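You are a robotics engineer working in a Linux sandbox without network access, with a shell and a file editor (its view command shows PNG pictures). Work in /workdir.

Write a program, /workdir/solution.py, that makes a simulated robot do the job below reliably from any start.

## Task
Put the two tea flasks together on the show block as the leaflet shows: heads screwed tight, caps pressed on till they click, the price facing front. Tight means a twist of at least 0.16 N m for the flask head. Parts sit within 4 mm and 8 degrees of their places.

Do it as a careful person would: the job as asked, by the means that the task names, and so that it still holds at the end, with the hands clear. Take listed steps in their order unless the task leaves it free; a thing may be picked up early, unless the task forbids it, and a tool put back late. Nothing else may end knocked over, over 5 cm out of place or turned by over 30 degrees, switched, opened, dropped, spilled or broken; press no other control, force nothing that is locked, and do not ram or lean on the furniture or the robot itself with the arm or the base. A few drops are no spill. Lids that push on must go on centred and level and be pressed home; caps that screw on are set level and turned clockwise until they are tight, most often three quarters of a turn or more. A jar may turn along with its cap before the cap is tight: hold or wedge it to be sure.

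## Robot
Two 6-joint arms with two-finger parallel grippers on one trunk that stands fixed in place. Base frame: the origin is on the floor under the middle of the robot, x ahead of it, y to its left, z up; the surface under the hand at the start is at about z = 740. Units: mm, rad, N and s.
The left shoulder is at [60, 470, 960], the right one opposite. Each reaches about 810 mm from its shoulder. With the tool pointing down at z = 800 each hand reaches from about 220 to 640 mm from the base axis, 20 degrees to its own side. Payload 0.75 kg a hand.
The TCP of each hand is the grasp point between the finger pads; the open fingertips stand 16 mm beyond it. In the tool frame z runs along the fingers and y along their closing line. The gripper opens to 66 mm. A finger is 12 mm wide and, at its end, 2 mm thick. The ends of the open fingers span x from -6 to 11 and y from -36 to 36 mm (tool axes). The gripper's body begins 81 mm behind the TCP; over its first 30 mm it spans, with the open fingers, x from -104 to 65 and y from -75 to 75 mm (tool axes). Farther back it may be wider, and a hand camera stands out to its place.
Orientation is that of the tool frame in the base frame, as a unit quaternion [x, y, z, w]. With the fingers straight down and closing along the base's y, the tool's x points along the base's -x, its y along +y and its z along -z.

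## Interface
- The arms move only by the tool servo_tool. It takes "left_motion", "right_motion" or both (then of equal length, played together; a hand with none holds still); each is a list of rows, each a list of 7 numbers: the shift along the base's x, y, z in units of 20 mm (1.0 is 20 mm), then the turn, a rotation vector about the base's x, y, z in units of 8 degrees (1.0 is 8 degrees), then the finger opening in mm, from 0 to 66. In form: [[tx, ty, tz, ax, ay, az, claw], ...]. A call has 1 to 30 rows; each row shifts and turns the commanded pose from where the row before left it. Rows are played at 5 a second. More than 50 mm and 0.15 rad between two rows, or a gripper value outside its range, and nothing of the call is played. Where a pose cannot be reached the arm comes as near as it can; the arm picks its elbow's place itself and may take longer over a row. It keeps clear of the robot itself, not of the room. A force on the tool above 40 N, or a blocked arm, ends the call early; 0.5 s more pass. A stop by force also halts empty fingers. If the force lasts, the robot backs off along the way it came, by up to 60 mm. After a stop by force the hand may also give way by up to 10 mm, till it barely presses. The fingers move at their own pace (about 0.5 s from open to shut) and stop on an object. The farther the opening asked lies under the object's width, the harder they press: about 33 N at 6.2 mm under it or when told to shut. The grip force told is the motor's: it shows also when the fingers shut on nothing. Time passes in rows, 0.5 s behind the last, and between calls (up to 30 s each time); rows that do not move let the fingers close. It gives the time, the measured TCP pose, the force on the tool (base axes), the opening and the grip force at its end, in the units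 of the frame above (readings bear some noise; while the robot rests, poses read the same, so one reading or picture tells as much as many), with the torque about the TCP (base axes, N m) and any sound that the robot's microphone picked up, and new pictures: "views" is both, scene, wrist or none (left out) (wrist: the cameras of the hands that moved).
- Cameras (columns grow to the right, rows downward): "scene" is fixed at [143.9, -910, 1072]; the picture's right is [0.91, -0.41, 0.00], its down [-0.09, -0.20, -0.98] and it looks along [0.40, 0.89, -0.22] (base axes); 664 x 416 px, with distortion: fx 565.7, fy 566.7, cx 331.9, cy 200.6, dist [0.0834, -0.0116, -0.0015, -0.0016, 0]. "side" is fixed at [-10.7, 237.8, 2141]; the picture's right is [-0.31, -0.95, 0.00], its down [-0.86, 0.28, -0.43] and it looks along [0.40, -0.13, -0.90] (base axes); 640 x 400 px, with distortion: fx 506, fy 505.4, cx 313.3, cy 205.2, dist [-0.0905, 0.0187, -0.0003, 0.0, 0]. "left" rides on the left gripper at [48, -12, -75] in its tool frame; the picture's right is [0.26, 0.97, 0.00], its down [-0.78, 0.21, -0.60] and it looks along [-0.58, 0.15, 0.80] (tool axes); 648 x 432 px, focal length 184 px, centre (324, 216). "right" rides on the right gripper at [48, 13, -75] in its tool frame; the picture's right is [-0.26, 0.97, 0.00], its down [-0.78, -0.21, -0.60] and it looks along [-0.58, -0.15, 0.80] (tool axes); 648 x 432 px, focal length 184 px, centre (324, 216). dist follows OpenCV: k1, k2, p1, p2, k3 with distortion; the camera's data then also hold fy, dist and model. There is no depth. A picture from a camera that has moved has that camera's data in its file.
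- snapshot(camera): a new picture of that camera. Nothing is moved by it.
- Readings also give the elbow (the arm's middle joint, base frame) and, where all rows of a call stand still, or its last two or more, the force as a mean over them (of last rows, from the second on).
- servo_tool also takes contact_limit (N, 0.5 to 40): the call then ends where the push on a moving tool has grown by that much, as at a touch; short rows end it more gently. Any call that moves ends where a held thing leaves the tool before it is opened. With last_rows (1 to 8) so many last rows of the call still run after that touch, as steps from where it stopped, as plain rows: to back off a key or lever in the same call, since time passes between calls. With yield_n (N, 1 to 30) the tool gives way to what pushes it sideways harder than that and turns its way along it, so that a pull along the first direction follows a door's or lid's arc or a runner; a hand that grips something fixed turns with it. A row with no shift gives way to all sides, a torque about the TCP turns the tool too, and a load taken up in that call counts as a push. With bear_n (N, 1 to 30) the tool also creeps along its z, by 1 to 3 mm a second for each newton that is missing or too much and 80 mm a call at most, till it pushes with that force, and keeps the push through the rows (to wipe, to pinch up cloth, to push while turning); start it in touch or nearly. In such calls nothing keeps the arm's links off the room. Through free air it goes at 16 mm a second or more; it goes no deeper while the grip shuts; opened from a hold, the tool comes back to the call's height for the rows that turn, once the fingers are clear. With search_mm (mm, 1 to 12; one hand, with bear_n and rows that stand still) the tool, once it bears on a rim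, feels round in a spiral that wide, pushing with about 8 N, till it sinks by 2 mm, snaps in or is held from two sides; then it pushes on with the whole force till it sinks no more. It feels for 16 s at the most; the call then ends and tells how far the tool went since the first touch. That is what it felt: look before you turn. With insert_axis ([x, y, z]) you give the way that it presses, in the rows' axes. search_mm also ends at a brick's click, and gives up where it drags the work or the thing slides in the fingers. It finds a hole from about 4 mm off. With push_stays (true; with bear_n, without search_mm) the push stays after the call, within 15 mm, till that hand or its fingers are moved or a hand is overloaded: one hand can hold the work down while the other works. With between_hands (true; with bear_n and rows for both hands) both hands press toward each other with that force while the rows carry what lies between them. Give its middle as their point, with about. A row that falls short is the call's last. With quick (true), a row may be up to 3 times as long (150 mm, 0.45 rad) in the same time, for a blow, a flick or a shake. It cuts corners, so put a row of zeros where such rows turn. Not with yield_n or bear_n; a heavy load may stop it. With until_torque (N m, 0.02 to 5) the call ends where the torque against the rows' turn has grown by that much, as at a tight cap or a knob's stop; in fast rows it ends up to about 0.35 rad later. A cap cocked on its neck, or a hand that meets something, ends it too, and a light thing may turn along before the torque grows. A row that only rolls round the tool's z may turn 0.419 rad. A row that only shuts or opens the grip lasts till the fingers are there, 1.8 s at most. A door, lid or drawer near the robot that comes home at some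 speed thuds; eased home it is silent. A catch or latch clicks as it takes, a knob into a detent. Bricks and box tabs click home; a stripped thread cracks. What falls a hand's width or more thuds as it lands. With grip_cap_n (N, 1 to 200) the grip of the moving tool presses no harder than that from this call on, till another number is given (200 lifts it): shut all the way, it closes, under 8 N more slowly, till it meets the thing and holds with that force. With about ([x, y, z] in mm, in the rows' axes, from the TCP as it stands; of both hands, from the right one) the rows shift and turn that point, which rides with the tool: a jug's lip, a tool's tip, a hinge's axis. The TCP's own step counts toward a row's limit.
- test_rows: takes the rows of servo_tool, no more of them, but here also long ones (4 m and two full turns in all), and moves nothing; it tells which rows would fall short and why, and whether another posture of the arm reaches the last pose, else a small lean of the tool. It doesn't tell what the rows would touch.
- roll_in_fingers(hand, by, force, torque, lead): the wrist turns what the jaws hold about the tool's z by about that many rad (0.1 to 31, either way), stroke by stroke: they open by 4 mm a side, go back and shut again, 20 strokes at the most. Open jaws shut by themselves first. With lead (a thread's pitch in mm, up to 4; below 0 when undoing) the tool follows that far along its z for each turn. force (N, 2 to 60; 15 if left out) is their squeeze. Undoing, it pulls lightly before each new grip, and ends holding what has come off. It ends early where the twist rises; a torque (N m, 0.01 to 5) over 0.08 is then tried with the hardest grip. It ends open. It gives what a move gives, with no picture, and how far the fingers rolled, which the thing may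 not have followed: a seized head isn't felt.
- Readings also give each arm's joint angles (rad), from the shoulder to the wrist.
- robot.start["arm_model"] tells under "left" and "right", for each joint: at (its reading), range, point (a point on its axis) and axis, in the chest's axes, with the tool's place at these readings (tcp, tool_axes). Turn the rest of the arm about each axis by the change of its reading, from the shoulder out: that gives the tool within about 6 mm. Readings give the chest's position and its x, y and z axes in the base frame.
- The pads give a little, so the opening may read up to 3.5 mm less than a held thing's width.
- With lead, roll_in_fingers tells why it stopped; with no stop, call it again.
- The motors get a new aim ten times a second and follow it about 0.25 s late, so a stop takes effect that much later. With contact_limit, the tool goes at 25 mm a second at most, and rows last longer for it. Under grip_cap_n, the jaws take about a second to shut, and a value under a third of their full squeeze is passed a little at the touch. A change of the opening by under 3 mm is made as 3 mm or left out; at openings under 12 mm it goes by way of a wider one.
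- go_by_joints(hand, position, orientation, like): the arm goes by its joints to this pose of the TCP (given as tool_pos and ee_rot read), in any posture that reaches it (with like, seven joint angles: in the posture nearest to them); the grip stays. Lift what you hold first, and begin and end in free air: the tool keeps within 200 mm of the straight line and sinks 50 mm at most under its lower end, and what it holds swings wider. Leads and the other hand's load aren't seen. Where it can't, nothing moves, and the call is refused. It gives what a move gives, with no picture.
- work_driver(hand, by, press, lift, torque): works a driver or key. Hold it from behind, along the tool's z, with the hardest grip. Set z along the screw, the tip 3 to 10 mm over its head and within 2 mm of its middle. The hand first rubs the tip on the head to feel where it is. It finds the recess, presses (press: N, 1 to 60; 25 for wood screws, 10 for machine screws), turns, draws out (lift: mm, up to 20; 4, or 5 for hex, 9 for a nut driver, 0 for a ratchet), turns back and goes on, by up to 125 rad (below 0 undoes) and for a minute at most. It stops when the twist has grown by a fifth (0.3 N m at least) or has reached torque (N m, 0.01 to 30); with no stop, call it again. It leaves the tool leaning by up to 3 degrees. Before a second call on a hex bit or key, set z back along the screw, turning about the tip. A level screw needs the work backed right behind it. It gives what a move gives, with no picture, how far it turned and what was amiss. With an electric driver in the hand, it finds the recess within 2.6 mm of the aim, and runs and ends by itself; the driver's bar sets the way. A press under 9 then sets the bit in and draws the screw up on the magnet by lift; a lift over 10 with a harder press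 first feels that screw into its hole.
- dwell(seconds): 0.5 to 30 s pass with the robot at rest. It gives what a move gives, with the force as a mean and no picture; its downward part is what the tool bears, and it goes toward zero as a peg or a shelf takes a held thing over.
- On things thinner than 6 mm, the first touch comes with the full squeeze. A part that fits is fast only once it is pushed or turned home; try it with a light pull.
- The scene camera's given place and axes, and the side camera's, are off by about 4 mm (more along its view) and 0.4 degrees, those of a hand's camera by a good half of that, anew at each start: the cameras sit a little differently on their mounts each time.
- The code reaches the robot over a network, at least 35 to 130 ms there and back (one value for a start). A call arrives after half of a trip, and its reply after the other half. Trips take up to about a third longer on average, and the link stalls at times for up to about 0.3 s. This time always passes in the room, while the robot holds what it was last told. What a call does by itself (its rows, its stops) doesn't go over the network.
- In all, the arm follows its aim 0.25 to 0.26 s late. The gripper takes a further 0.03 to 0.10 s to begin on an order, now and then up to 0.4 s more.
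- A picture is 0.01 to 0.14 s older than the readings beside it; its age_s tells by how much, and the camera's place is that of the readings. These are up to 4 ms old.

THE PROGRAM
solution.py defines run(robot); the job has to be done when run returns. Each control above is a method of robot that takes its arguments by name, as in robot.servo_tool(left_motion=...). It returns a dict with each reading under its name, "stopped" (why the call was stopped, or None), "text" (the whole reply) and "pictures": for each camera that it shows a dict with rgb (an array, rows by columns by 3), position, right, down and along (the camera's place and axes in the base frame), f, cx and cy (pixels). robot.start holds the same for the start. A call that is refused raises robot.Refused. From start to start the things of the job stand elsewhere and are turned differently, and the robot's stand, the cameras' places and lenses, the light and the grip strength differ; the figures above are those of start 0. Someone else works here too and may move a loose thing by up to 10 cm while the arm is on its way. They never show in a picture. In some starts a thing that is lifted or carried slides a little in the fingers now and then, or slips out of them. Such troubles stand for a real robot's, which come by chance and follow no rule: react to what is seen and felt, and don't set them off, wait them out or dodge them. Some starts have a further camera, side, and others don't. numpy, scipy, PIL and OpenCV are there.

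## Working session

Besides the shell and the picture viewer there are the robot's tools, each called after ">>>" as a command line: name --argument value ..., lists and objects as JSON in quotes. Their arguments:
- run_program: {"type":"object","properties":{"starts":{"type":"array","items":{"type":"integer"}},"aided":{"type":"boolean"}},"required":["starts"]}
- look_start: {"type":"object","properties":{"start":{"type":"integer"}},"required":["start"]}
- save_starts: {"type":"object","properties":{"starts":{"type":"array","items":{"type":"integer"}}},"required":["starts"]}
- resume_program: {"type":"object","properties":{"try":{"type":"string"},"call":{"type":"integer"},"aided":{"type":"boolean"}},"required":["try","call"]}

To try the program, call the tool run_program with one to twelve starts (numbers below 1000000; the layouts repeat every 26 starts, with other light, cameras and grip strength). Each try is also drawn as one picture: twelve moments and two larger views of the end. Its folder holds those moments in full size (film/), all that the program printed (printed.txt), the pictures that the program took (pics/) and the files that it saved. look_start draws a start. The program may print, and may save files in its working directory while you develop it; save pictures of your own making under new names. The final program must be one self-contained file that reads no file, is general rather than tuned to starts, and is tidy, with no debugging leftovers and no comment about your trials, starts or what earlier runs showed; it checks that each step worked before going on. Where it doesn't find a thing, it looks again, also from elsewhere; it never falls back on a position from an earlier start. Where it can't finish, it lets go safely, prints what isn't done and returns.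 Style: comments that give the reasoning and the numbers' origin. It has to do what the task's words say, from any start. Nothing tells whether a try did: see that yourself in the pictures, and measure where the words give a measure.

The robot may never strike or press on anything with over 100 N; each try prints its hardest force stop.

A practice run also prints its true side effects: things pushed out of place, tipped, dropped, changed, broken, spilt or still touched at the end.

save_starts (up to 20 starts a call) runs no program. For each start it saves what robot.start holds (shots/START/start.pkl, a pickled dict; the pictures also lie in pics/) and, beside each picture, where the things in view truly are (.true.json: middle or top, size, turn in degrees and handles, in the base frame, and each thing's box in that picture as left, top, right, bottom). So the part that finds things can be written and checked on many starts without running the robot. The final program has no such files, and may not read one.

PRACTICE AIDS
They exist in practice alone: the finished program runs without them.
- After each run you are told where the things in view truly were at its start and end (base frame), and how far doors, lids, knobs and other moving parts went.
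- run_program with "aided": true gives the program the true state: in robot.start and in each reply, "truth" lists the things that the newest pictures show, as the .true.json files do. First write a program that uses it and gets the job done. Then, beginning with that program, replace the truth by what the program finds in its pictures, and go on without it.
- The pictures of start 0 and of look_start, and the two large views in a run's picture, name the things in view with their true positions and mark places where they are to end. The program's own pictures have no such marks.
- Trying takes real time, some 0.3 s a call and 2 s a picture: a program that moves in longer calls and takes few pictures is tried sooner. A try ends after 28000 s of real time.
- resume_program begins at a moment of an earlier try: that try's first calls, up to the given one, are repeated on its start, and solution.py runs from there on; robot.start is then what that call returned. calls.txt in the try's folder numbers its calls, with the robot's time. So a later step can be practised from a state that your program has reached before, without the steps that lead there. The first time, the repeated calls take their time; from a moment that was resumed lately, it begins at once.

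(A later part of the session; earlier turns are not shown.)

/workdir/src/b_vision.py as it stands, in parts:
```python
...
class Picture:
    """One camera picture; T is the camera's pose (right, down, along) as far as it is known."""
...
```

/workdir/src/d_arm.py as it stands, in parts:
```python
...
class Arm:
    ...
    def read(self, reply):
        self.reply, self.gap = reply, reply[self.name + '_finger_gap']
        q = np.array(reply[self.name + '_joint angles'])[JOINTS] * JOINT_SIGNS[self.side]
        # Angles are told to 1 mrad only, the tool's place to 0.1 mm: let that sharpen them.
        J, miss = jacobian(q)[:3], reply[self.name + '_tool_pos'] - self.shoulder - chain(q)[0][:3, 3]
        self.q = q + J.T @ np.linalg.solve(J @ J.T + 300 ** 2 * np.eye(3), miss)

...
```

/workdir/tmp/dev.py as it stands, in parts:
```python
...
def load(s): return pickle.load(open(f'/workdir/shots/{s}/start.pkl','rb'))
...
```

```bash
cd /workdir; cat src/e_room.py; cat src/g_hands.py
```

```text
# ----------------------------------------------------------------------------
# What stands where, and how a hand gets past it.
# ----------------------------------------------------------------------------
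def locate_kit(picture):
    """The kit's frame in the base frame, to a centimetre, from a fixed camera; None if it is not seen."""
    fits = []
    for x, y in itertools.product(range(425, 726, 75), range(-240, 241, 60)):
        guess = pose((x, y, 0))
        fit = Fit([picture], [Body(b.shape, guess @ b.T) for b in (BOARD, BLOCK)], [], np.array([x, y, BLOCK_TOP]),
                  freedom((60, 60, 8), (0.5, 0.5, 6)), ((40, True), (15, True), (5, True)))
        fits.append((fit.total, fit.support, fit.move @ guess))
    _, support, T = max(fits, key=lambda f: f[0])
    if support < 0.45:
        return None
    return pose(np.r_[apply(T, (0, 0, BLOCK_TOP))[:2], 0], rot(heading(T[:3, 0]) * EZ))


def tool_axes(azimuth, tilt):
    """Fingers down, then leaning by tilt toward the azimuth; they close across that direction."""
    return rot(azimuth * EZ) @ rot(-tilt * EY) @ DOWN


def strain(q):
    """How awkward a posture is for fine work: near full stretch, the wrist straight or wound up."""
    reach = np.linalg.norm(chain(q)[2][3])
    return (max(reach - 570, 0) / 8) ** 2 + (max(0.35 - abs(q[4]), 0) / 0.12) ** 2 + 0.3 * q[3] ** 2 + 0.1 * q[5] ** 2


class Room:
    def __init__(self, robot, kit):
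        self.robot = robot
        self.arms = {side: Arm(robot, side, kit) for side in (1, -1)}
        self.parts = {(kind, side): Part(kind, side, colour) for side, own in ((1, 'black'), (-1, 'green'))
                      for kind, colour in ((BOOT, own), (FLASK, own), (RING, 'yellow'), (STRAINER, 'steel'),
                                           (HEAD, own), (CAP, 'yellow'))}
        self.parts[SIGN, 0] = Part(SIGN, 0, 'red')
        # The robot's own platform reaches to x = 170 in the base frame.
        self.fittings = FITTINGS + [Body(Shape(solids=[box((-200, 175), (-700, 700), (0, 880))]), inv(kit))]

    def things(self, arm, *but):
        """All that may be in this arm's way or in its camera's, landmarks apart."""
        for one in self.arms.values():
            if one.held:
                one.held.T = one.tool() @ one.in_hand
        parts = [part for part in self.parts.values() if part.T is not None and part not in but]
        return parts + self.fittings + self.arms[-arm.side].bodies()

    def look(self, arm, rough=False):
        return arm.look(self.things(arm), rough)

    def clearance(self, arm, path, gap, load=None, but=(), cap=20):
        """The least room (mm) that the hand, the forearm and a load (its points in the tool frame) keep."""
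        fine = finger_skin(round(gap)) if load is None else np.vstack([finger_skin(round(gap)), load])
        points, spare = [], np.r_[np.zeros(len(fine)), np.full(len(PALM_SKIN), 4), np.full(6, 45)]
        for q in path:
            elbow, wrist = apply(arm.base(), chain(q + arm.x[:6])[2][2:4])
            points += [apply(arm.tool(q), np.vstack([fine, PALM_SKIN])), np.linspace(elbow, wrist, 6)]
        points, spare = np.vstack(points), np.tile(spare, len(path))
        return min((body.distance(points, cap + 45) - spare).min()
                   for body in [TABLE] + LANDMARKS + self.things(arm, arm.held, *but)).clip(None, cap)

    def raised(self, arm, q, z):
        """A posture with the tool at the height z, drawn toward the shoulder if the reach asks for it."""
        T = arm.tool(q)
        back = unit((arm.base()[:3, 3] - T[:3, 3]) * [1, 1, 0])
        options = (arm.solve(shifted(T, (z - T[2, 3]) * EZ + pull * back), q) for pull in range(0, 160, 15))
        return q if z <= T[2, 3] else next((option for option in options if option is not None), None)

    def travel(self, arm, goal):
        """Take the hand and its load to a posture, over everything but no higher than needed."""
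        load = apply(arm.in_hand, arm.held.kind.skin) if arm.held else None
        gap = arm.gap if arm.held else arm.opening
        # The hand trails its command by some millimetres; at either end it may be nearer than that to things.
        needed = min(14, self.clearance(arm, [arm.q, goal], gap, load) - 1.5)
        heights = sorted(arm.tool(q)[2, 3] for q in (arm.q, goal))
        for z in [heights[0]] + list(np.arange(heights[1], 1130, 25)):
            stops = [arm.q, self.raised(arm, arm.q, z), self.raised(arm, goal, z), goal]
            if any(stop is None for stop in stops):
                continue
            legs = [(a, b) for a, b in zip(stops, stops[1:]) if a is not b]
            if all(self.clearance(arm, swing(a, b, 18), gap, load) >= needed for a, b in legs):
                return arm.play([q for a, b in legs for q in swing(a, b, 30 if arm.held else 40)])
        raise Trouble(f'no free way for the {arm.name} hand')

    def view(self, arm, place, azimuth, tilt):
        """Take the tool to a place in the kit's frame (y counted toward the arm's own side), to look or wait."""
        T = pose(np.multiply(place, [1, arm.side, 1]), tool_axes(azimuth * arm.side * DEG, tilt * DEG))
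        goal = min(arm.solve(T), key=strain, default=None)
        if goal is None:
            raise Trouble(f'the {arm.name} hand cannot reach its viewpoint')
        self.travel(arm, goal)

    def park(self, arm):
        self.view(arm, (-200, 340, 950), -15, 5)


@functools.lru_cache(None)
def finger_skin(gap):
    return gripper(gap).skin(7)


# ----------------------------------------------------------------------------
# Taking a part and setting it down.
# ----------------------------------------------------------------------------
def grasp(kind, azimuth, tilt, height=None):
    """The tool's pose in the part's frame, with the pads on either side of its axis."""
    R = tool_axes(azimuth, tilt)
    return pose((kind.grip_height if height is None else height) * EZ - R @ PAD, R)


def refit(part, pictures, others, free, stages=((8, True), (3, False))):
    """Lay the part on its edges in the pictures; the fit's move is not applied."""
    return Fit(pictures, [part], others + LANDMARKS, apply(part.T, part.kind.grip_height * EZ), free, stages)


class Hands(Room):
    def stances(self, arm, part, T, tilt, azimuths):
        """(cost, grasp, posture) for holding the part at the pose T, cheapest first; room is not checked yet."""
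        found = []
        for azimuth in azimuths:
            G = grasp(part.kind, azimuth, tilt)
            slope = abs((T @ G)[2, 1])                  # the fingers should close level
            if slope < 0.3:
                found += [(strain(q) + 30 * slope ** 2, G, q) for q in arm.solve(T @ G)]
        return sorted(found, key=lambda stance: stance[0])

    def crowding(self, arm, part, T, q):
        """The cost of what stands round the open hand at this posture and on its way down; None if it hits."""
        before, part.T = part.T, T
        try:
            above = arm.line(shifted(arm.tool(q), self.headroom(part, arm.tool(q)) * EZ), 20, q)
            opening = self.opening_for(part)
            if above is None or self.clearance(arm, [q] + above, opening) < 1:
                return None
            return (1 - self.clearance(arm, [q] + above, opening, but=[part], cap=10) / 10) ** 2 * 3
        finally:
            part.T = before

    @staticmethod
    def opening_for(part):
        return min(OPEN, part.kind.width + 18)

    @staticmethod
    def headroom(part, tool):
        """How far the hand must rise for its fingertips to be well over the part."""
        return max(apply(part.T, part.kind.skin)[:, 2].max() + 24 - apply(tool, PAD)[2], 30)

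    def best_stance(self, arm, part, T, stances):
        best = None
        for cost, G, q in stances:
            if best and cost >= best[0] or cost > 12:
                break
            crowding = self.crowding(arm, part, T, q)
            if crowding is not None and (best is None or cost + crowding < best[0]):
                best = cost + crowding, G, q
        return best

    def plan(self, arm, part, start, goal):
        """(cost, grasp, posture) of the best grasp at start that also serves at goal; None if none does."""
        azimuths = (0, np.pi) if part.kind is SIGN else np.arange(0, 360, 10) * DEG
        plans = []
        for tilt in np.arange(0, 76, 5) * DEG:
            # A round part may arrive turned any way, so its two ends are chosen apart.
            for group in [azimuths] if part.kind.round else [[azimuth] for azimuth in azimuths]:
                ends = [self.stances(arm, part, T, tilt, group) for T in (start, goal)]
                if all(ends):
                    plans.append((ends[0][0][0] + ends[1][0][0], ends))
        best = None
        for least, ends in sorted(plans, key=lambda plan: plan[0]):
            if best and least >= best[0]:
                break
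            taking = self.best_stance(arm, part, start, ends[0])
            setting = taking and self.best_stance(arm, part, goal, ends[1])
            if setting and (best is None or taking[0] + setting[0] < best[0]):
                best = taking[0] + setting[0], taking, setting
        return best

    def check_lying(self, arm, part, picture):
        """Sharpen the pose of a part at rest; False if it is not where it was."""
        level = part.T[2, 2] > 0.999
        fit = refit(part, [picture], self.things(arm, part),
                    freedom((3, 3, 0.5 if level else 2), (0.3 if level else 3,) * 2 + (0 if part.kind.round and level else 4,)))
        if fit.support < 0.45:
            return False
        part.T = fit.move @ part.T
        return True

    def check_held(self, arm, picture):
        """Measure how the part sits in the fingers: it can slide and swivel between the pads."""
        part, tool = arm.held, arm.tool()
        others = self.things(arm, part)
        fit = Fit([picture], [part], others, apply(tool, PAD),
                  freedom((2, 0.6, 2), (1, 3, 1), tool[:3, :3]), ((8, True), (3, False)))
        arm.in_hand = inv(tool) @ fit.move @ part.T
        return fit

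    def pick(self, arm, part, G, q):
        hover = arm.solve(shifted(part.T @ G, self.headroom(part, part.T @ G) * EZ), q)
        arm.opening = self.opening_for(part)
        self.travel(arm, hover)
        if not self.check_lying(arm, part, self.look(arm)):
            raise Trouble(f'the {part.name} is not where it was')
        arm.settle(shifted(part.T @ G, self.headroom(part, part.T @ G) * EZ), within=1.0)
        arm.glide(shifted(part.T @ G, 3 * EZ))
        if not self.check_lying(arm, part, self.look(arm)):
            raise Trouble(f'the {part.name} is not where it was')
        arm.settle(part.T @ G)
        arm.grip(0, part.kind.grip_force, rows=3)
        arm.held, arm.in_hand = part, inv(arm.tool()) @ part.T
        arm.glide(shifted(arm.tool(), 30 * EZ))
        self.check_held(arm, self.look(arm))

    def release(self, arm):
        part = arm.held
        part.T = arm.tool() @ arm.in_hand
        arm.held = None
        arm.grip(self.opening_for(part))
        arm.glide(shifted(arm.tool(), self.headroom(part, arm.tool()) * EZ))

    def place(self, arm, goal, G, q, depth, mate=None):
        """Lower the held part onto goal from just over its mate, which it enters by depth."""
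        part = arm.held
        if part.kind.round:
            # Spin the part's frame about its axis so that the planned stance is kept.
            spin = G @ arm.in_hand
            arm.in_hand = arm.in_hand @ pose(R=rot(-np.arctan2(spin[1, 0] - spin[0, 1], spin[0, 0] + spin[1, 1]) * EZ))

        def aim(height):
            return shifted(goal, height * EZ) @ inv(arm.in_hand)

        self.travel(arm, arm.solve(aim(depth + 25), q))
        arm.glide(aim(depth + 7))
        for _ in range(3):
            picture = self.look(arm)
            self.check_held(arm, picture)
            if mate:
                before = mate.T
                self.check_lying(arm, mate, picture)
                goal = shifted(goal, apply(mate.T @ inv(before), goal[:3, 3]) - goal[:3, 3])
            off = np.hypot(*(apply(arm.tool(), arm.in_hand[:3, 3]) - goal[:3, 3])[:2])
            arm.settle(aim(depth + 4), arm.in_hand[:3, 3])
            if off < 2:
                break
        arm.glide(aim(-2), step=4, free=False)
        return goal
```

```bash
cd /workdir; cat tmp/harness.py; cat solution.py; cat tmp/fm.py; cat tmp/dev.py
```

```text
# dev harness: loads the sources, logs fits as pictures
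import glob,pickle,time,sys,json,os,traceback
for _f in sorted(glob.glob('/workdir/src/[a-z]_*.py')): exec(compile(open(_f).read(),_f,'exec'))
np.set_printoptions(precision=1,suppress=True,linewidth=170)
NAMES={'flask boot':BOOT,'tea flask':FLASK,'carry ring':RING,'tea strainer':STRAINER,'flask head':HEAD,'spout cap':CAP,'price sign':SIGN}
class Spy:
    def __init__(s,robot,n=0): s.r=robot;s.start=robot.start;s.Refused=robot.Refused;s.n=n;s.log=[];s.truth=robot.start.get('truth');s.t=0
    def __getattr__(s,name):
        def call(**k):
            r=getattr(s.r,name)(**k);s.n+=1;s.t=r.get('time_s',s.t)
            if r.get('truth'): s.truth=r['truth']
            s.log.append((s.n,name,k,{a:b for a,b in r.items() if a!='pictures'}))
            odd=[(a,b) for a,b in r.items() if a not in s.start and 'allow a turn' not in a and 'mean force' not in a and a!='truth']
            if odd or r['stopped']: print('   !',s.n,name,r['stopped'],odd)
            return r
        return call
SPY=None;KIT=None;FITS=[]
def say(*a): print(f'[{SPY.n} {SPY.t:.0f}s]',*a)
def overlay(fit,tag,pad=25):
    e=fit.edges[0];p=e.picture
    if not len(e.uv): return
    uv=p.project(apply(fit.move@inv(fit.placed),e.points))
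    lo=np.maximum(uv.min(0)-pad,0).astype(int);hi=np.minimum(uv.max(0)+pad,p.size).astype(int);sc=min(4,420/max(hi-lo))
    im=p.rgb[lo[1]:hi[1],lo[0]:hi[0],::-1];im=np.clip(255*(im/max(np.percentile(im,98),60)*.85)**.7,0,255).astype(np.uint8)
    im=cv2.resize(im,None,fx=sc,fy=sc,interpolation=cv2.INTER_CUBIC)
    for (u,v),k in zip((uv-lo+.5)*sc,fit.supports[0]): cv2.circle(im,(int(u),int(v)),1,(255,0,255) if k>.3 else (0,0,255),-1)
    im=im[::-1,::-1].copy();cv2.putText(im,f'{SPY.n} {tag} {fit.support:.2f}',(3,14),0,.45,(0,255,255))
    os.makedirs('fits',exist_ok=True);cv2.imwrite(f'fits/{SPY.n:04d}_{len(FITS):03d}.jpg',im);FITS.append(tag)
_init=Fit.__init__
def _fi(s,pictures,bodies,others,about,free,stages=((6,False),(3,False)),start=None):
    global LAST
    _E=Edges.__init__;seen=[]
    def E(e,p,b,*a,**k): seen.append(b[0].T);_E(e,p,b,*a,**k)
    Edges.__init__=E
    try: _init(s,pictures,bodies,others,about,free,stages,start)
    finally: Edges.__init__=_E
    s.placed=seen[-1]@np.linalg.inv(bodies[0].T);LAST=s
Fit.__init__=_fi
def true_of(part):
    c=apply(part.T,part.kind.height/2*EZ+(10.5*EX if part.kind is RING else 0))
    o=[(np.array(t['centre'])-KIT,t) for t in SPY.truth or [] if NAMES.get(t['name']) is part.kind]
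    if not o: return ''
    p,t=min(o,key=lambda x:np.linalg.norm(x[0]-c))
    return f"est-true {c-p} tilt {angle_between(part.T[:3,2],EZ)/DEG:.1f}/{t['tilt']} yaw {heading(part.T[:3,0])/DEG:.0f}/{t['yaw']} z {t['foot_top_z']}"
def watch(cls,name,after):
    f=getattr(cls,name)
    def g(s,*a,**k):
        n=SPY.n;r=f(s,*a,**k);after(s,r,n,*a,**k);return r
    setattr(cls,name,g)
def _cl(s,r,n,arm,part,*a,**k): overlay(LAST,part.name);say(' rest',part.name,r,f'{LAST.support:.2f}',LAST.count,LAST.a,true_of(part))
def _ch(s,r,n,arm,*a,**k): s.things(arm);overlay(LAST,'held');say(' held',f'{LAST.support:.2f}',LAST.count,LAST.a,f'gap {arm.gap}',true_of(arm.held))
def _st(s,r,n,T,point=PAD,**k): say('  settle',SPY.n-n,apply(T,point)-apply(s.tool(),point),twist(T,s.tool())[3:]/DEG)
watch(Hands,'check_lying',_cl);watch(Hands,'check_held',_ch);watch(Arm,'settle',_st)
def from_truth(job):
    for t in SPY.start['truth']:
        k=NAMES.get(t['name'])
        if not k: continue
        c=np.array(t['centre'])-KIT;side=0 if k is SIGN else int(np.sign(c[1]))
        job.parts[k,side].T=pose((c[0]-(10.5 if k is RING else 0),c[1],t['foot_top_z'][0]))
def checkpoint(job):
    st=dict(n=SPY.n,KIT=KIT,parts={p.name:p.T for p in job.parts.values()},fit=[b.T for b in job.fittings],
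      arms={k:{a:(b.name if isinstance(b,Part) else b) for a,b in vars(m).items() if a not in('robot','reply')} for k,m in job.arms.items()})
    pickle.dump(st,open(f'ck{SPY.n}.pkl','wb'));say('checkpoint')
def restore(cls,robot,f):
    global SPY,KIT
    st=pickle.load(open(f,'rb'));SPY=Spy(robot,st['n']);KIT=st['KIT'];job=cls(SPY,np.eye(4));by={p.name:p for p in job.parts.values()}
    for n,T in st['parts'].items(): by[n].T=T
    job.fittings[-1].T=st['fit'][-1]
    for k,d in st['arms'].items(): vars(job.arms[k]).update(d);job.arms[k].held=by.get(d['held'])
    return job
def begin(cls,robot):
    global SPY,KIT
    SPY=Spy(robot)
    sg=[t for t in robot.start.get('truth',[]) if t['name']=='price sign']
    K=locate_kit(Picture(robot.start['pictures']['scene']))
    KIT=np.array([sg[0]['centre'][0]+147.5,sg[0]['centre'][1],0]) if sg else K[:3,3]
    return cls(SPY,K)
def guarded(f):
    def run(robot):
        try: f(robot)
        except Exception: traceback.print_exc(file=sys.stdout)
        pickle.dump(SPY.log,open('log.pkl','wb'))
    return run
exec(open('/workdir/tmp/harness.py').read())
VIEWS=[((-200,340,950),-15,5),((-40,330,960),20,20),((-120,150,960),-60,15),((-230,150,930),25,-5)]
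@guarded
def run(robot):
    job=begin(Hands,robot); from_truth(job)
    for arm in job.arms.values():
        T=pose((-200,340*arm.side,980),tool_axes(-15*DEG*arm.side,5*DEG)); arm.jump(min(arm.solve(T),key=strain))
    for arm in job.arms.values():
        for i,v in enumerate(VIEWS):
            job.view(arm,*v); p=job.look(arm,rough=i<2)
            say(arm.name,f'{p.fit.support:.2f}',p.fit.count,p.fit.a,arm.x[:6]/DEG,arm.x[6:9],arm.x[12:15],arm.x[18:21])
        job.park(arm)
    checkpoint(job)
    arm=job.arms[-1]; P=lambda k:job.parts[k,-1]
    for kind,mate,dz,depth in [(BOOT,None,0,8.5),(FLASK,BOOT,3,23),(RING,FLASK,113,17),(STRAINER,FLASK,88.1,41.5)]:
        part=P(kind); mate=mate and P(mate)
        goal=pose(SEATS[-1]) if mate is None else pose(apply(mate.T,dz*EZ),rot(-90*DEG*EZ))
        t=time.time();plan=job.plan(arm,part,part.T,goal); say(part.name,'plan',time.time()-t,plan[0],plan[1][2],plan[2][2],'tilt',angle_between(plan[1][1][:3,2],-EZ)/DEG)
        job.pick(arm,part,*plan[1][1:]); goal=job.place(arm,goal,*plan[2][1:],depth,mate)
        say('placed',apply(arm.tool(),arm.in_hand[:3,3])-goal[:3,3],arm.reply['right_contact_force'])
        job.release(arm); job.check_lying(arm,part,job.look(arm)); checkpoint(job)
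import sys,glob,cv2,numpy as np
# fm.py run first last [cols]: montage of logged fits
a=sys.argv;fs=[f for f in sorted(glob.glob(glob.glob(f'/workdir/runs/{a[1]}*')[0]+'/fits/*.jpg')) if int(a[2])<=int(f.split('/')[-1][:4])<=int(a[3])]
cols=int(a[4]) if len(a)>4 else 4;W=330
m=np.zeros((W*((len(fs)+cols-1)//cols),W*cols,3),np.uint8)
for k,f in enumerate(fs):
    i=cv2.imread(f);s=W/max(i.shape);i=cv2.resize(i,None,fx=s,fy=s,interpolation=cv2.INTER_AREA)[:W,:W];m[k//cols*W:k//cols*W+i.shape[0],k%cols*W:k%cols*W+i.shape[1]]=i
cv2.imwrite('/workdir/tmp/m.png',m)
import glob,pickle,time,sys,json
for _f in sorted(glob.glob('/workdir/src/[a-z]_*.py')): exec(compile(open(_f).read(),_f,'exec'))
np.set_printoptions(precision=2,suppress=True,linewidth=170)
def load(s): return pickle.load(open(f'/workdir/shots/{s}/start.pkl','rb'))
def truth(s):
    th={}
    for f in glob.glob(f'/workdir/shots/{s}/pics/*.true.json'):
        for t in json.load(open(f))['things']: th[(t['name'],tuple(t['centre']))]=t
    return list(th.values())
def show(pic,bodies=(),others=(),sc=1,crop=None,rot180=None,text='',gain=None,about=None,w=80):
    im=pic.rgb[...,::-1]; gain=gain or 200/np.percentile(im,97)
    im=cv2.resize(np.clip(255*(im*gain/255)**.8,0,255).astype(np.uint8),None,fx=sc,fy=sc,interpolation=cv2.INTER_CUBIC)
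    if len(bodies):
        e=Edges(pic,bodies,others,3); s=e.support()
        for (u,v),k in zip(e.uv,s): cv2.circle(im,(int((u+.5)*sc),int((v+.5)*sc)),1 if sc>1.9 else 0,(255,0,255) if k>.3 else (0,0,255),-1)
    if about is not None:
        u,v=pic.project(np.array(about,float)).clip(w,pic.size-w).astype(int); crop=(u-w,v-w,u+w,v+w)
    if crop: im=im[int(crop[1]*sc):int(crop[3]*sc),int(crop[0]*sc):int(crop[2]*sc)]
    if rot180 is None: rot180=pic.dist is None
    im=(im[::-1,::-1] if rot180 else im).copy()
    cv2.putText(im,str(text),(3,14),0,.45,(0,255,255)); return im
def grid(ims,cols,f='/workdir/tmp/m.png'):
    H=max(i.shape[0] for i in ims);W=max(i.shape[1] for i in ims)
    m=np.zeros((H*((len(ims)+cols-1)//cols),W*cols,3),np.uint8)
    for k,i in enumerate(ims): m[k//cols*H:k//cols*H+i.shape[0],k%cols*W:k%cols*W+i.shape[1]]=i
    cv2.imwrite(f,m)
def toolpose(r,h): return pose(r[h+'_tool_pos'],Rotation.from_quat(r[h+'_ee_rot']).as_matrix())
```

View /workdir/start0/pics/000_scene.png

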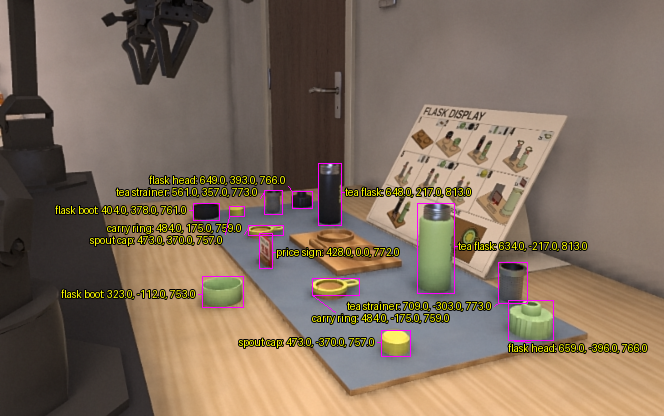

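View /workdir/start0/pics/000_side.png

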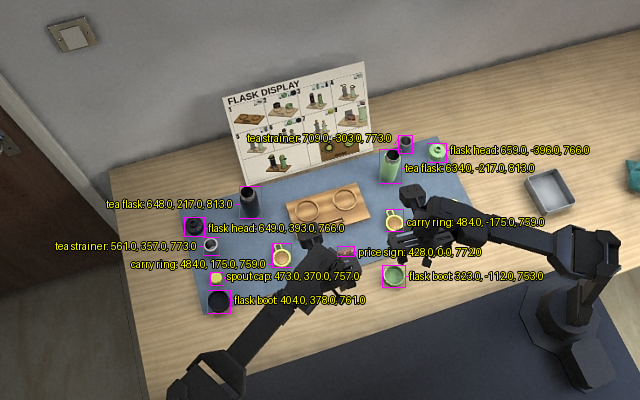

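```bash
cd /workdir; cat runs/009_start0/printed.txt; python3 -c "
import pickle
l=pickle.load(open('runs/009_start0/log.pkl','rb'))
for n,name,k,r in l: print(n,name,list(r.keys()))
print(l[-1][3]['text'][:600])
print(l[-2][3]['text'][:1500])
print(l[-1][3].get('truth'))
"
```

```text
   ! 4 snapshot None [('taken', '')]
Traceback (most recent call last):
  File "<string>", line 80, in run
  File "solution.py", line 10, in run
    job.view(arm,*v); p=job.look(arm,rough=i<2)
                        ~~~~~~~~^^^^^^^^^^^^^^^
  File "/workdir/src/e_room.py", line 51, in look
    return arm.look(self.things(arm), rough)
           ~~~~~~~~^^^^^^^^^^^^^^^^^^^^^^^^^
  File "/workdir/src/d_arm.py", line 183, in look
    self.read(self.robot.snapshot(camera=self.name))
    ~~~~~~~~~^^^^^^^^^^^^^^^^^^^^^^^^^^^^^^^^^^^^^^^
  File "/workdir/src/d_arm.py", line 129, in read
    self.reply, self.gap = reply, reply[self.name + '_finger_gap']
                                  ~~~~~^^^^^^^^^^^^^^^^^^^^^^^^^^^
KeyError: 'left_finger_gap'
1 go_by_joints ['stopped', 'text', 'time_s', 'left_tool_pos', 'left_ee_rot', 'left_contact_force', 'left_torque', 'left_finger_gap', 'left_grip_force', 'left_joint angles', 'left_elbow', 'right_tool_pos', 'right_ee_rot', 'right_contact_force', 'right_torque', 'right_finger_gap', 'right_grip_force', 'right_joint angles', 'right_elbow', 'chest position', 'chest axes', 'truth']
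2 go_by_joints ['stopped', 'text', 'time_s', 'left_tool_pos', 'left_ee_rot', 'left_contact_force', 'left_torque', 'left_finger_gap', 'left_grip_force', 'left_joint angles', 'left_elbow', 'right_tool_pos', 'right_ee_rot', 'right_contact_force', 'right_torque', 'right_finger_gap', 'right_grip_force', 'right_joint angles', 'right_elbow', 'chest position', 'chest axes', 'truth']
3 servo_tool ['stopped', 'text', 'time_s', 'left_tool_pos', 'left_ee_rot', 'left_contact_force', 'left_torque', 'left_finger_gap', 'left_grip_force', 'left_joint angles', 'left_elbow', 'right_tool_pos', 'right_ee_rot', 'right_contact_force', 'right_torque', 'right_finger_gap', 'right_grip_force', 'right_joint angles', 'right_elbow', "left joints allow a turn about the tool's z of", 'chest position', 'chest axes', 'truth']
4 snapshot ['stopped', 'text', 'taken', 'truth']
taken
time_s: 5.1
left_tool_pos: [370.5, 345.6, 950.0]
left_ee_rot: [0.128, 0.991, -0.004, 0.043]
left_contact_force: [2.2, -0.4, 6.5]
left_torque: [0.05, 0.24, 0.02]
left_finger_gap: 66.1
left_grip_force: 0.1
left_joint angles: [0.389, -0.063, 0.0, 2.025, -0.017, 1.098, 0.138]
left_elbow: [97.2, 454.9, 1263.0]
right_tool_pos: [370.0, -333.2, 969.2]
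right_ee_rot: [-0.132, 0.991, 0.0, 0.027]
right_contact_force: [11.8, 6.0, 2.2]
right_torque: [-0.11, 0.32, -0.06]
right_finger_gap: 66.1
right_grip_force: 0.1
right_joint angles: [0.424, -0.052, 0.0, 1.943, -0.017, 1.201, 0.166]
right_elbow: [100.0, -452.1, 1263.1]
left joints allow a turn about the tool's z of: [3.142, -2.793]
chest position: [0.0, -0.1, 960.1]
chest axes: [[1.0, 0.0, 0.0], [0.0, 1.0, 0.0], [0.0, 0.0, 1.0]]
[{'name': 'flask boot', 'centre': [404.0, 378.0, 761.0], 'size': [59.0, 59.0, 26.0], 'yaw': -73.0, 'tilt': 0, 'foot_top_z': [748.0, 774.0]}, {'name': 'tea flask', 'centre': [648.0, 217.0, 813.0], 'size': [52.0, 52.0, 130.0], 'yaw': 51.0, 'tilt': 0, 'foot_top_z': [748.0, 878.0]}, {'name': 'tea strainer', 'centre': [561.0, 357.0, 773.0], 'size': [40.0, 40.0, 50.0], 'yaw': 26.0, 'tilt': 0, 'foot_top_z': [748.0, 798.0]}, {'name': 'carry ring', 'centre': [484.0, 175.0, 759.0], 'size': [76.0, 54.0, 7.0], 'yaw': 0.0, 'tilt': 0, 'foot_top_z': [756.0, 762.0]}, {'name': 'flask boot', 'centre': [323.0, -112.0, 753.0], 'size': [59.0, 59.0, 26.0], 'yaw': 39.0, 'tilt': 0, 'foot_top_z': [740.0, 766.0]}, {'name': 'tea flask', 'centre': [634.0, -217.0, 813.0], 'size': [52.0, 52.0, 130.0], 'yaw': 39.0, 'tilt': 0, 'foot_top_z': [748.0, 878.0]}, {'name': 'tea strainer', 'centre': [709.0, -303.0, 773.0], 'size': [40.0, 40.0, 50.0], 'yaw': -123.0, 'tilt': 0, 'foot_top_z': [748.0, 798.0]}, {'name': 'carry ring', 'centre': [484.0, -175.0, 759.0], 'size': [76.0, 54.0, 7.0], 'yaw': 0.0, 'tilt': 0, 'foot_top_z': [756.0, 762.0]}, {'name': 'price sign', 'centre': [428.0, 0.0, 772.0], 'size': [58.0, 3.0, 48.0], 'yaw': -90.0, 'tilt': 0, 'foot_top_z': [748.0, 796.0]}, {'name': 'flask head', 'centre': [649.0, 393.0, 766.0], 'size': [52.0, 52.0, 37.0], 'yaw': -23.0, 'tilt': 0, 'foot_top_z':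 [748.0, 785.0]}, {'name': 'spout cap', 'centre': [473.0, 370.0, 757.0], 'size': [34.0, 34.0, 18.0], 'yaw': -90.0, 'tilt': 0, 'foot_top_z': [748.0, 766.0]}, {'name': 'flask head', 'centre': [659.0, -396.0, 766.0], 'size': [52.0, 52.0, 37.0], 'yaw': 137.0, 'tilt': 0, 'foot_top_z': [748.0, 785.0]}, {'name': 'spout cap', 'centre': [473.0, -370.0, 757.0], 'size': [34.0, 34.0, 18.0], 'yaw': -90.0, 'tilt': 0, 'foot_top_z': [748.0, 766.0]}, {'name': 'grey tub', 'centre': [418.0, -675.0, 760.0], 'size': [110.0, 130.0, 40.0], 'yaw': -90.0, 'tilt': 0, 'foot_top_z': [740.0, 780.0]}, {'name': 'security tag', 'centre': [248.0, -690.0, 750.0], 'size': [50.0, 24.0, 21.0], 'yaw': -110.0, 'tilt': 0, 'foot_top_z': [740.0, 761.0]}, {'name': 'blue kit board', 'centre': [553.0, 0.0, 750.0], 'size': [860.0, 340.0, 20.0], 'yaw': -90.0, 'tilt': 0, 'foot_top_z': [740.0, 760.0]}]
```

```bash
cd /workdir; python3 - <<'E'
s=open('src/d_arm.py').read()
s=s.replace("""        self.read(self.robot.snapshot(camera=self.name))
        picture = Picture(self.reply['pictures'][self.name])
""","""        picture = Picture(self.robot.snapshot(camera=self.name)['pictures'][self.name])
""")
open('src/d_arm.py','w').write(s)
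s=open('tmp/harness.py').read()
s=s.replace("and a!='truth']","and a not in('truth','taken')]")
open('tmp/harness.py','w').write(s)
E
```

```text
(no output)
```

>>> run_program --starts '[0]' --aided true

```text
start 0: the program ran to its end; ended at 203 s after 129 calls; force stops 0; side effects: none; picture: runs/010_start0/film.png
truly, at the start (base frame, mm): flask boot middle [404.0, 378.0, 761.0], turned -73.0 degrees; tea flask middle [648.0, 217.0, 813.0], turned 51.0 degrees; tea strainer middle [561.0, 357.0, 773.0], turned 26.0 degrees; carry ring middle [484.0, 175.0, 759.0], turned 0.0 degrees; flask boot middle [323.0, -112.0, 753.0], turned 39.0 degrees; tea flask middle [634.0, -217.0, 813.0], turned 39.0 degrees; tea strainer middle [709.0, -303.0, 773.0], turned -123.0 degrees; carry ring middle [484.0, -175.0, 759.0], turned 0.0 degrees; price sign middle [428.0, 0.0, 772.0], turned -90.0 degrees; flask head middle [649.0, 393.0, 766.0], turned -23.0 degrees; spout cap middle [473.0, 370.0, 757.0], turned -90.0 degrees; flask head middle [659.0, -396.0, 766.0], turned 137.0 degrees; spout cap middle [473.0, -370.0, 757.0], turned -90.0 degrees
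truly, at the end (base frame, mm): flask boot middle [404.0, 378.0, 761.0], turned -73.0 degrees; tea flask middle [648.0, 217.0, 813.0], turned 51.0 degrees; tea strainer middle [561.0, 357.0, 773.0], turned 26.0 degrees; carry ring middle [484.0, 175.0, 759.0], turned 0.0 degrees; flask boot middle [591.0, -59.0, 773.0], turned 28.0 degrees; tea flask middle [591.0, -59.0, 829.0], turned 49.0 degrees; tea strainer middle [591.0, -59.0, 877.0], turned -95.0 degrees; carry ring middle [591.0, -69.0, 879.0], turned -89.0 degrees; price sign middle [428.0, 0.0, 772.0], turned -90.0 degrees; flask head middle [649.0, 393.0, 766.0], turned -23.0 degrees; spout cap middle [473.0, 370.0, 757.0], turned -90.0 degrees; flask head middle [659.0, -396.0, 766.0], turned 137.0 degrees; spout cap middle [473.0, -370.0, 757.0], turned -90.0 degrees; show block middle [575.0, 0.0, 760.0], turned -90.0 degrees; blue kit board middle [553.0, 0.0, 750.0], turned -90.0 degrees; flask leaflet middle [833.0, 0.0, 873.0], turned -90.0 degrees
ilt 0.2/0 yaw -0/0.0 z [756.0, 762.0]
[85 131s]   settle 1 [ 0.6 -0.5  2.2] [-0.2 -0.2 -0. ]
[87 133s]  rest right carry ring True 0.80 280 [-0.2  0.1 -1.   0.6  0.9 -0.2] est-true [-1.1 -0.1 -0.8] tilt 0.5/0 yaw -1/0.0 z [756.0, 762.0]
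[88 135s]   settle 1 [ 0.1  0.4 -0.1] [-0.1 -0.  -0. ]
[91 139s]  held 0.71 268 [-0.   1.5  0.1  0.5 -0.1  0.3] gap 53.2 est-true [-0.3  0.2 -1.1] tilt 0.4/0 yaw -2/0.0 z [789.0, 796.0]
[95 150s]  held 0.73 269 [ 0.1  0.3 -0.3 -0.4  0.2  0.1] gap 53.2 est-true [-0.3 -0.4 -1.1] tilt 0.5/0 yaw -90/-88.0 z [898.0, 905.0]
[95 150s]  rest right flask True 0.74 97 [ 0.2  0.   0.9 -0.4  0.2] est-true [-0.7 -1.7 -0.2] tilt 0.4/0 yaw -90/49.0 z [764.0, 894.0]
[98 154s]   settle 3 [0.  0.4 0.7] [ 0.1  0.  -0.1]
[99 157s] placed [0.7 2.1 1.7] [9.4, 7.2, 7.1]
[102 160s]  rest right carry ring False 0.38 159 [-0.3  0.2  0.  -0.1  0.2 -0.3] est-true [-0.  -0.5 -2.4] tilt 0.7/16 yaw -90/-87.0 z [868.0, 899.0]
[102 160s] checkpoint
[102 160s] right strainer plan 0.9979944229125977 0.9484288270248615 [ 0.3  0.9  1.5  0.1 -0.5 -0.2] [ 0.7  0.7  1.5 -0.2 -0.3  0.1] tilt 70.0
[104 167s]  rest right strainer True 0.56 195 [-0.2  0.  -0.2  0.   1.7] est-true [-0.8  0.  -0.4] tilt 0.5/0 yaw 0/-123.0 z [748.0, 798.0]
[108 171s]   settle 4 [-0.   0.1 -1.5] [ 0.4  0.3 -0.3]
[110 173s]  rest right strainer True 0.66 145 [ 1.1 -0.3  0.4 -0.3 -1. ] est-true [ 2.5 -0.9 -0.2] tilt 0.2/0 yaw -0/-123.0 z [748.0, 798.0]
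[113 176s]   settle 3 [ 0.2 -0.4 -1.1] [-0.2  0.1 -0.1]
[116 181s]  held 0.71 148 [-0.7 -0.8 -0.7  0.  -0.3  0. ] gap 38.6 est-true [ 1.5 -0.7 -0.5] tilt 0.7/1 yaw 0/-123.0 z [778.0, 828.0]
[119 189s]  held 0.38 163 [-0.1 -0.2 -0.3  0.1 -1.3 -0.2] gap 38.6 est-true [ 2.  -0.7  4.4] tilt 4.3/3 yaw -90/-95.0 z [899.0, 952.0]
[119 189s]  rest right flask False 0.40 60 [-0.3  0.2 -0.1  0.1 -0.2] est-true [-0.7 -1.7 -0.2] tilt 0.4/0 yaw -90/49.0 z [764.0, 894.0]
[121 192s]   settle 2 [ 0.2 -0.   0.4] [ 0.1 -0.  -0.1]
[122 192s]  held 0.45 149 [-0.5  0.2  0.3  0.2 -0.1 -0.5] gap 38.6 est-true [3.1 0.8 5.6] tilt 0.7/1 yaw -90/-95.0 z [892.0, 943.0]
[122 192s]  rest right flask True 0.53 50 [ 0.1  0.5  0.1  0.4 -0. ] est-true [ 0.5 -0.3 -0.2] tilt 0.5/0 yaw -90/49.0 z [764.0, 894.0]
[125 195s]   settle 3 [ 0.2 -0.4 -1. ] [-0.3 -0.1  0.2]
[126 200s] placed [ 2.6 -0.1  5.9] [1.3, 2.0, 6.9]
[129 202s]  rest right strainer False 0.28 163 [ 0.1  0.2 -1.1  0.1  0.2] est-true [ 2.8 -0.7  5.8] tilt 0.7/0 yaw -90/-95.0 z [852.0, 902.0]
[129 202s] checkpoint
```

```bash
cd /workdir; cat runs/010_start0/printed.txt; python3 tmp/fm.py 010 0 200 5
```

```text
[4 5s] left 0.84 121 [-0.1 -0.1 -0.2  0.1  0.2 -0.3] [ 0.6 -0.2  0.  -3.1  0.2 -1.4] [-2.5  5.   0.5] [-0.2  1.4 -5.7] [-0.  0.  0.]
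[6 8s] left 0.84 69 [ 0.  -0.1 -0.  -0.3  0.1  0. ] [ 0.9 -0.  -0.2 -3.   0.3 -1.2] [-4.4  3.4 -0.1] [-0.1  1.4 -5.9] [-0.1  0.  -0. ]
[8 13s] left 0.81 350 [ 1.3 -0.6 -1.1 -0.1  0.4  0.1] [ 0.6 -0.1 -0.6 -3.5  0.3 -1.2] [-5.6  9.9 -3.2] [-0.1  1.3 -5.8] [-0.2  0.  -0. ]
[10 17s] left 0.84 118 [-0.5 -0.4 -0.9  0.6 -0.4 -0. ] [ 0.6 -0.2 -0.3 -3.4  0.4 -1.3] [-3.7  9.  -2.6] [-0.1  1.2 -5.8] [0.2 0.  0. ]
[13 22s] right 0.80 120 [ 0.1  0.  -0.1 -0.1  0.   0. ] [-1.2 -0.   0.1  5.9  0.2  2.6] [-1.5 -2.8  0.2] [-0.1  0.2  2.1] [-0. -0.  0.]
[15 25s] right 0.78 64 [-0.   0.2  0.   0.3  0.2 -0.1] [-1.2 -0.2  0.2  5.7  0.4  2.8] [-1.3 -0.7 -0.8] [-0.1  0.2  2.1] [ 0. -0.  0.]
[17 29s] right 0.75 344 [-0.1 -0.  -0.9  0.4  0.1  0.2] [-1.1 -0.1 -0.1  5.7  0.6  2.9] [-1.9 -2.  -0.9] [-0.1  0.2  2.1] [-0.1  0.1  0.1]
[19 34s] right 0.79 117 [-0.3  0.4  1.5  1.1  0.9  0.5] [-1.  -0.1  0.3  5.6  0.6  3.1] [ 0.9 -1.1 -0.5] [-0.1  0.1  2.1] [ 0.2 -0.1  0. ]
[20 37s] checkpoint
[20 37s] right boot plan 1.9723713397979736 1.9076603246197255 [ 1.   0.5  2.2  0.2 -0.3 -0.2] [ 0.7  1.   1.1 -0.   0.4 -0.1] tilt 39.99999999999999
[22 44s]  rest right boot True 0.75 242 [ 0.5 -0.4  0.4  0.2 -0.3] est-true [ 1.4 -1.1  0.1] tilt 0.1/0 yaw -0/39.0 z [740.0, 766.0]
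[26 48s]   settle 4 [ 0.2 -0.2  1.1] [ 0.  -0.3  0. ]
[28 50s]  rest right boot True 0.70 285 [-0.   0.3  1.1  1.  -0.5] est-true [ 1.3 -0.3  0.6] tilt 0.4/0 yaw -0/39.0 z [740.0, 766.0]
[33 56s]   settle 5 [-1.2 -0.2 -0.4] [ 0.1  0.4 -0.5]
[36 60s]  held 0.66 282 [-0.3 -1.4  0.5  0.1  0.1 -0.1] gap 57.7 est-true [ 1.8 -0.3 -0.5] tilt 0.5/0 yaw 0/39.0 z [769.0, 795.0]
[39 68s]  held 0.73 281 [ 0.1 -0.1  0.  -0.1  0.2  0.1] gap 57.7 est-true [ 0.5 -0.5 -1.1] tilt 1.1/1 yaw 0/28.0 z [772.0, 799.0]
[40 69s]   settle 1 [ 0.  -0.5 -0.7] [-0.1 -0.1 -0. ]
[41 69s]  held 0.74 282 [-0.  0.  0. -0. -0.  0.] gap 57.7 est-true [ 0.6 -0.6 -1.5] tilt 0.3/1 yaw 0/28.0 z [773.0, 799.0]
[46 75s]   settle 5 [0.4 0.  0.9] [-0.2 -0.   0.2]
[47 77s] placed [0.  0.9 0.6] [-10.8, -9.6, 5.9]
[50 80s]  rest right boot True 0.83 220 [-0.2 -0.1  0.9 -0.4 -0. ] est-true [-0.6 -0.5 -0.8] tilt 0.1/0 yaw 0/28.0 z [760.0, 786.0]
[50 80s] checkpoint
[50 80s] right flask plan 0.11339926719665527 0.01068769522650404 [ 0.4  0.7  1.3  0.   0.5 -0.3] [ 0.7  0.9  1.  -0.1  0.7 -0.1] tilt 34.999999999999986
[52 84s]  rest right flask True 0.69 129 [-0.3 -0.3  1.  -0.3  1.2] est-true [-1.  -1.   0.3] tilt 0.4/0 yaw -0/39.0 z [748.0, 878.0]
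[53 85s]   settle 1 [ 0.1 -0.7  0.8] [-0.2 -0.1  0.1]
[55 88s]  rest right flask True 0.76 186 [ 0.  -0.  -1.9 -0.1 -0.2] est-true [-0.9 -1.1 -0.7] tilt 0.3/0 yaw -0/39.0 z [748.0, 878.0]
[60 94s]   settle 5 [0.3 0.5 0.4] [-0.3  0.  -0.1]
[63 98s]  held 0.67 214 [-0.4 -0.   0.1  0.3 -0.3 -0.2] gap 51.0 est-true [-0.1 -1.2 -0.3] tilt 0.7/1 yaw -0/39.0 z [771.0, 902.0]
[66 102s]  held 0.69 213 [ 0.1  0.1 -0.1  0.  -0.1 -0. ] gap 51.0 est-true [-0.1 -1.4 -0.6] tilt 0.3/1 yaw -90/48.0 z [794.0, 924.0]
[66 102s]  rest right boot True 0.80 87 [ 0.1  0.   0.5 -0.3 -0.4] est-true [-0.2 -0.4 -0.6] tilt 0.2/0 yaw 0/28.0 z [760.0, 786.0]
[71 108s]   settle 5 [0.6 1.4 0.5] [ 0.1 -0.1 -0. ]
[72 108s]  held 0.72 213 [ 0.   0.1 -0.  -0.1  0.   0.1] gap 51.0 est-true [-0.1 -1.2 -0.9] tilt 0.2/1 yaw -90/49.0 z [789.0, 920.0]
[72 108s]  rest right boot True 0.78 92 [-0.   0.   0.4 -0.2 -0.2] est-true [-0.3 -0.4 -0.4] tilt 0.2/0 yaw 0/28.0 z [760.0, 786.0]
[77 113s]   settle 5 [0.4 0.3 0.1] [ 0. -0.  0.]
[78 116s] placed [ 1.4 -0.3  0.8] [2.8, 2.5, 5.0]
[81 120s]  rest right flask True 0.63 134 [-0.3 -0.4 -0.   1.3  0.4] est-true [-1.1 -1.7 -0.6] tilt 0.5/0 yaw -90/49.0 z [764.0, 894.0]
[81 120s] checkpoint
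[81 120s] right carry ring plan 1.181041955947876 2.712139268325244 [ 0.5  1.   1.1  0.5  1.4 -2.3] [ 0.7  0.8  0.9  0.1  0.8 -0.4] tilt 34.999999999999986
[84 130s]  rest right carry ring True 0.81 237 [-0.1 -0.1 -0.3 -0.1  0.6 -0.1] est-true [-0.4 -0.4 -0.3] tilt 0.2/0 yaw -0/0.0 z [756.0, 762.0]
[85 131s]   settle 1 [ 0.6 -0.5  2.2] [-0.2 -0.2 -0. ]
[87 133s]  rest right carry ring True 0.80 280 [-0.2  0.1 -1.   0.6  0.9 -0.2] est-true [-1.1 -0.1 -0.8] tilt 0.5/0 yaw -1/0.0 z [756.0, 762.0]
[88 135s]   settle 1 [ 0.1  0.4 -0.1] [-0.1 -0.  -0. ]
[91 139s]  held 0.71 268 [-0.   1.5  0.1  0.5 -0.1  0.3] gap 53.2 est-true [-0.3  0.2 -1.1] tilt 0.4/0 yaw -2/0.0 z [789.0, 796.0]
[95 150s]  held 0.73 269 [ 0.1  0.3 -0.3 -0.4  0.2  0.1] gap 53.2 est-true [-0.3 -0.4 -1.1] tilt 0.5/0 yaw -90/-88.0 z [898.0, 905.0]
[95 150s]  rest right flask True 0.74 97 [ 0.2  0.   0.9 -0.4  0.2] est-true [-0.7 -1.7 -0.2] tilt 0.4/0 yaw -90/49.0 z [764.0, 894.0]
[98 154s]   settle 3 [0.  0.4 0.7] [ 0.1  0.  -0.1]
[99 157s] placed [0.7 2.1 1.7] [9.4, 7.2, 7.1]
[102 160s]  rest right carry ring False 0.38 159 [-0.3  0.2  0.  -0.1  0.2 -0.3] est-true [-0.  -0.5 -2.4] tilt 0.7/16 yaw -90/-87.0 z [868.0, 899.0]
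[102 160s] checkpoint
[102 160s] right strainer plan 0.9979944229125977 0.9484288270248615 [ 0.3  0.9  1.5  0.1 -0.5 -0.2] [ 0.7  0.7  1.5 -0.2 -0.3  0.1] tilt 70.0
[104 167s]  rest right strainer True 0.56 195 [-0.2  0.  -0.2  0.   1.7] est-true [-0.8  0.  -0.4] tilt 0.5/0 yaw 0/-123.0 z [748.0, 798.0]
[108 171s]   settle 4 [-0.   0.1 -1.5] [ 0.4  0.3 -0.3]
[110 173s]  rest right strainer True 0.66 145 [ 1.1 -0.3  0.4 -0.3 -1. ] est-true [ 2.5 -0.9 -0.2] tilt 0.2/0 yaw -0/-123.0 z [748.0, 798.0]
[113 176s]   settle 3 [ 0.2 -0.4 -1.1] [-0.2  0.1 -0.1]
[116 181s]  held 0.71 148 [-0.7 -0.8 -0.7  0.  -0.3  0. ] gap 38.6 est-true [ 1.5 -0.7 -0.5] tilt 0.7/1 yaw 0/-123.0 z [778.0, 828.0]
[119 189s]  held 0.38 163 [-0.1 -0.2 -0.3  0.1 -1.3 -0.2] gap 38.6 est-true [ 2.  -0.7  4.4] tilt 4.3/3 yaw -90/-95.0 z [899.0, 952.0]
[119 189s]  rest right flask False 0.40 60 [-0.3  0.2 -0.1  0.1 -0.2] est-true [-0.7 -1.7 -0.2] tilt 0.4/0 yaw -90/49.0 z [764.0, 894.0]
[121 192s]   settle 2 [ 0.2 -0.   0.4] [ 0.1 -0.  -0.1]
[122 192s]  held 0.45 149 [-0.5  0.2  0.3  0.2 -0.1 -0.5] gap 38.6 est-true [3.1 0.8 5.6] tilt 0.7/1 yaw -90/-95.0 z [892.0, 943.0]
[122 192s]  rest right flask True 0.53 50 [ 0.1  0.5  0.1  0.4 -0. ] est-true [ 0.5 -0.3 -0.2] tilt 0.5/0 yaw -90/49.0 z [764.0, 894.0]
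[125 195s]   settle 3 [ 0.2 -0.4 -1. ] [-0.3 -0.1  0.2]
[126 200s] placed [ 2.6 -0.1  5.9] [1.3, 2.0, 6.9]
[129 202s]  rest right strainer False 0.28 163 [ 0.1  0.2 -1.1  0.1  0.2] est-true [ 2.8 -0.7  5.8] tilt 0.7/0 yaw -90/-95.0 z [852.0, 902.0]
[129 202s] checkpoint
```

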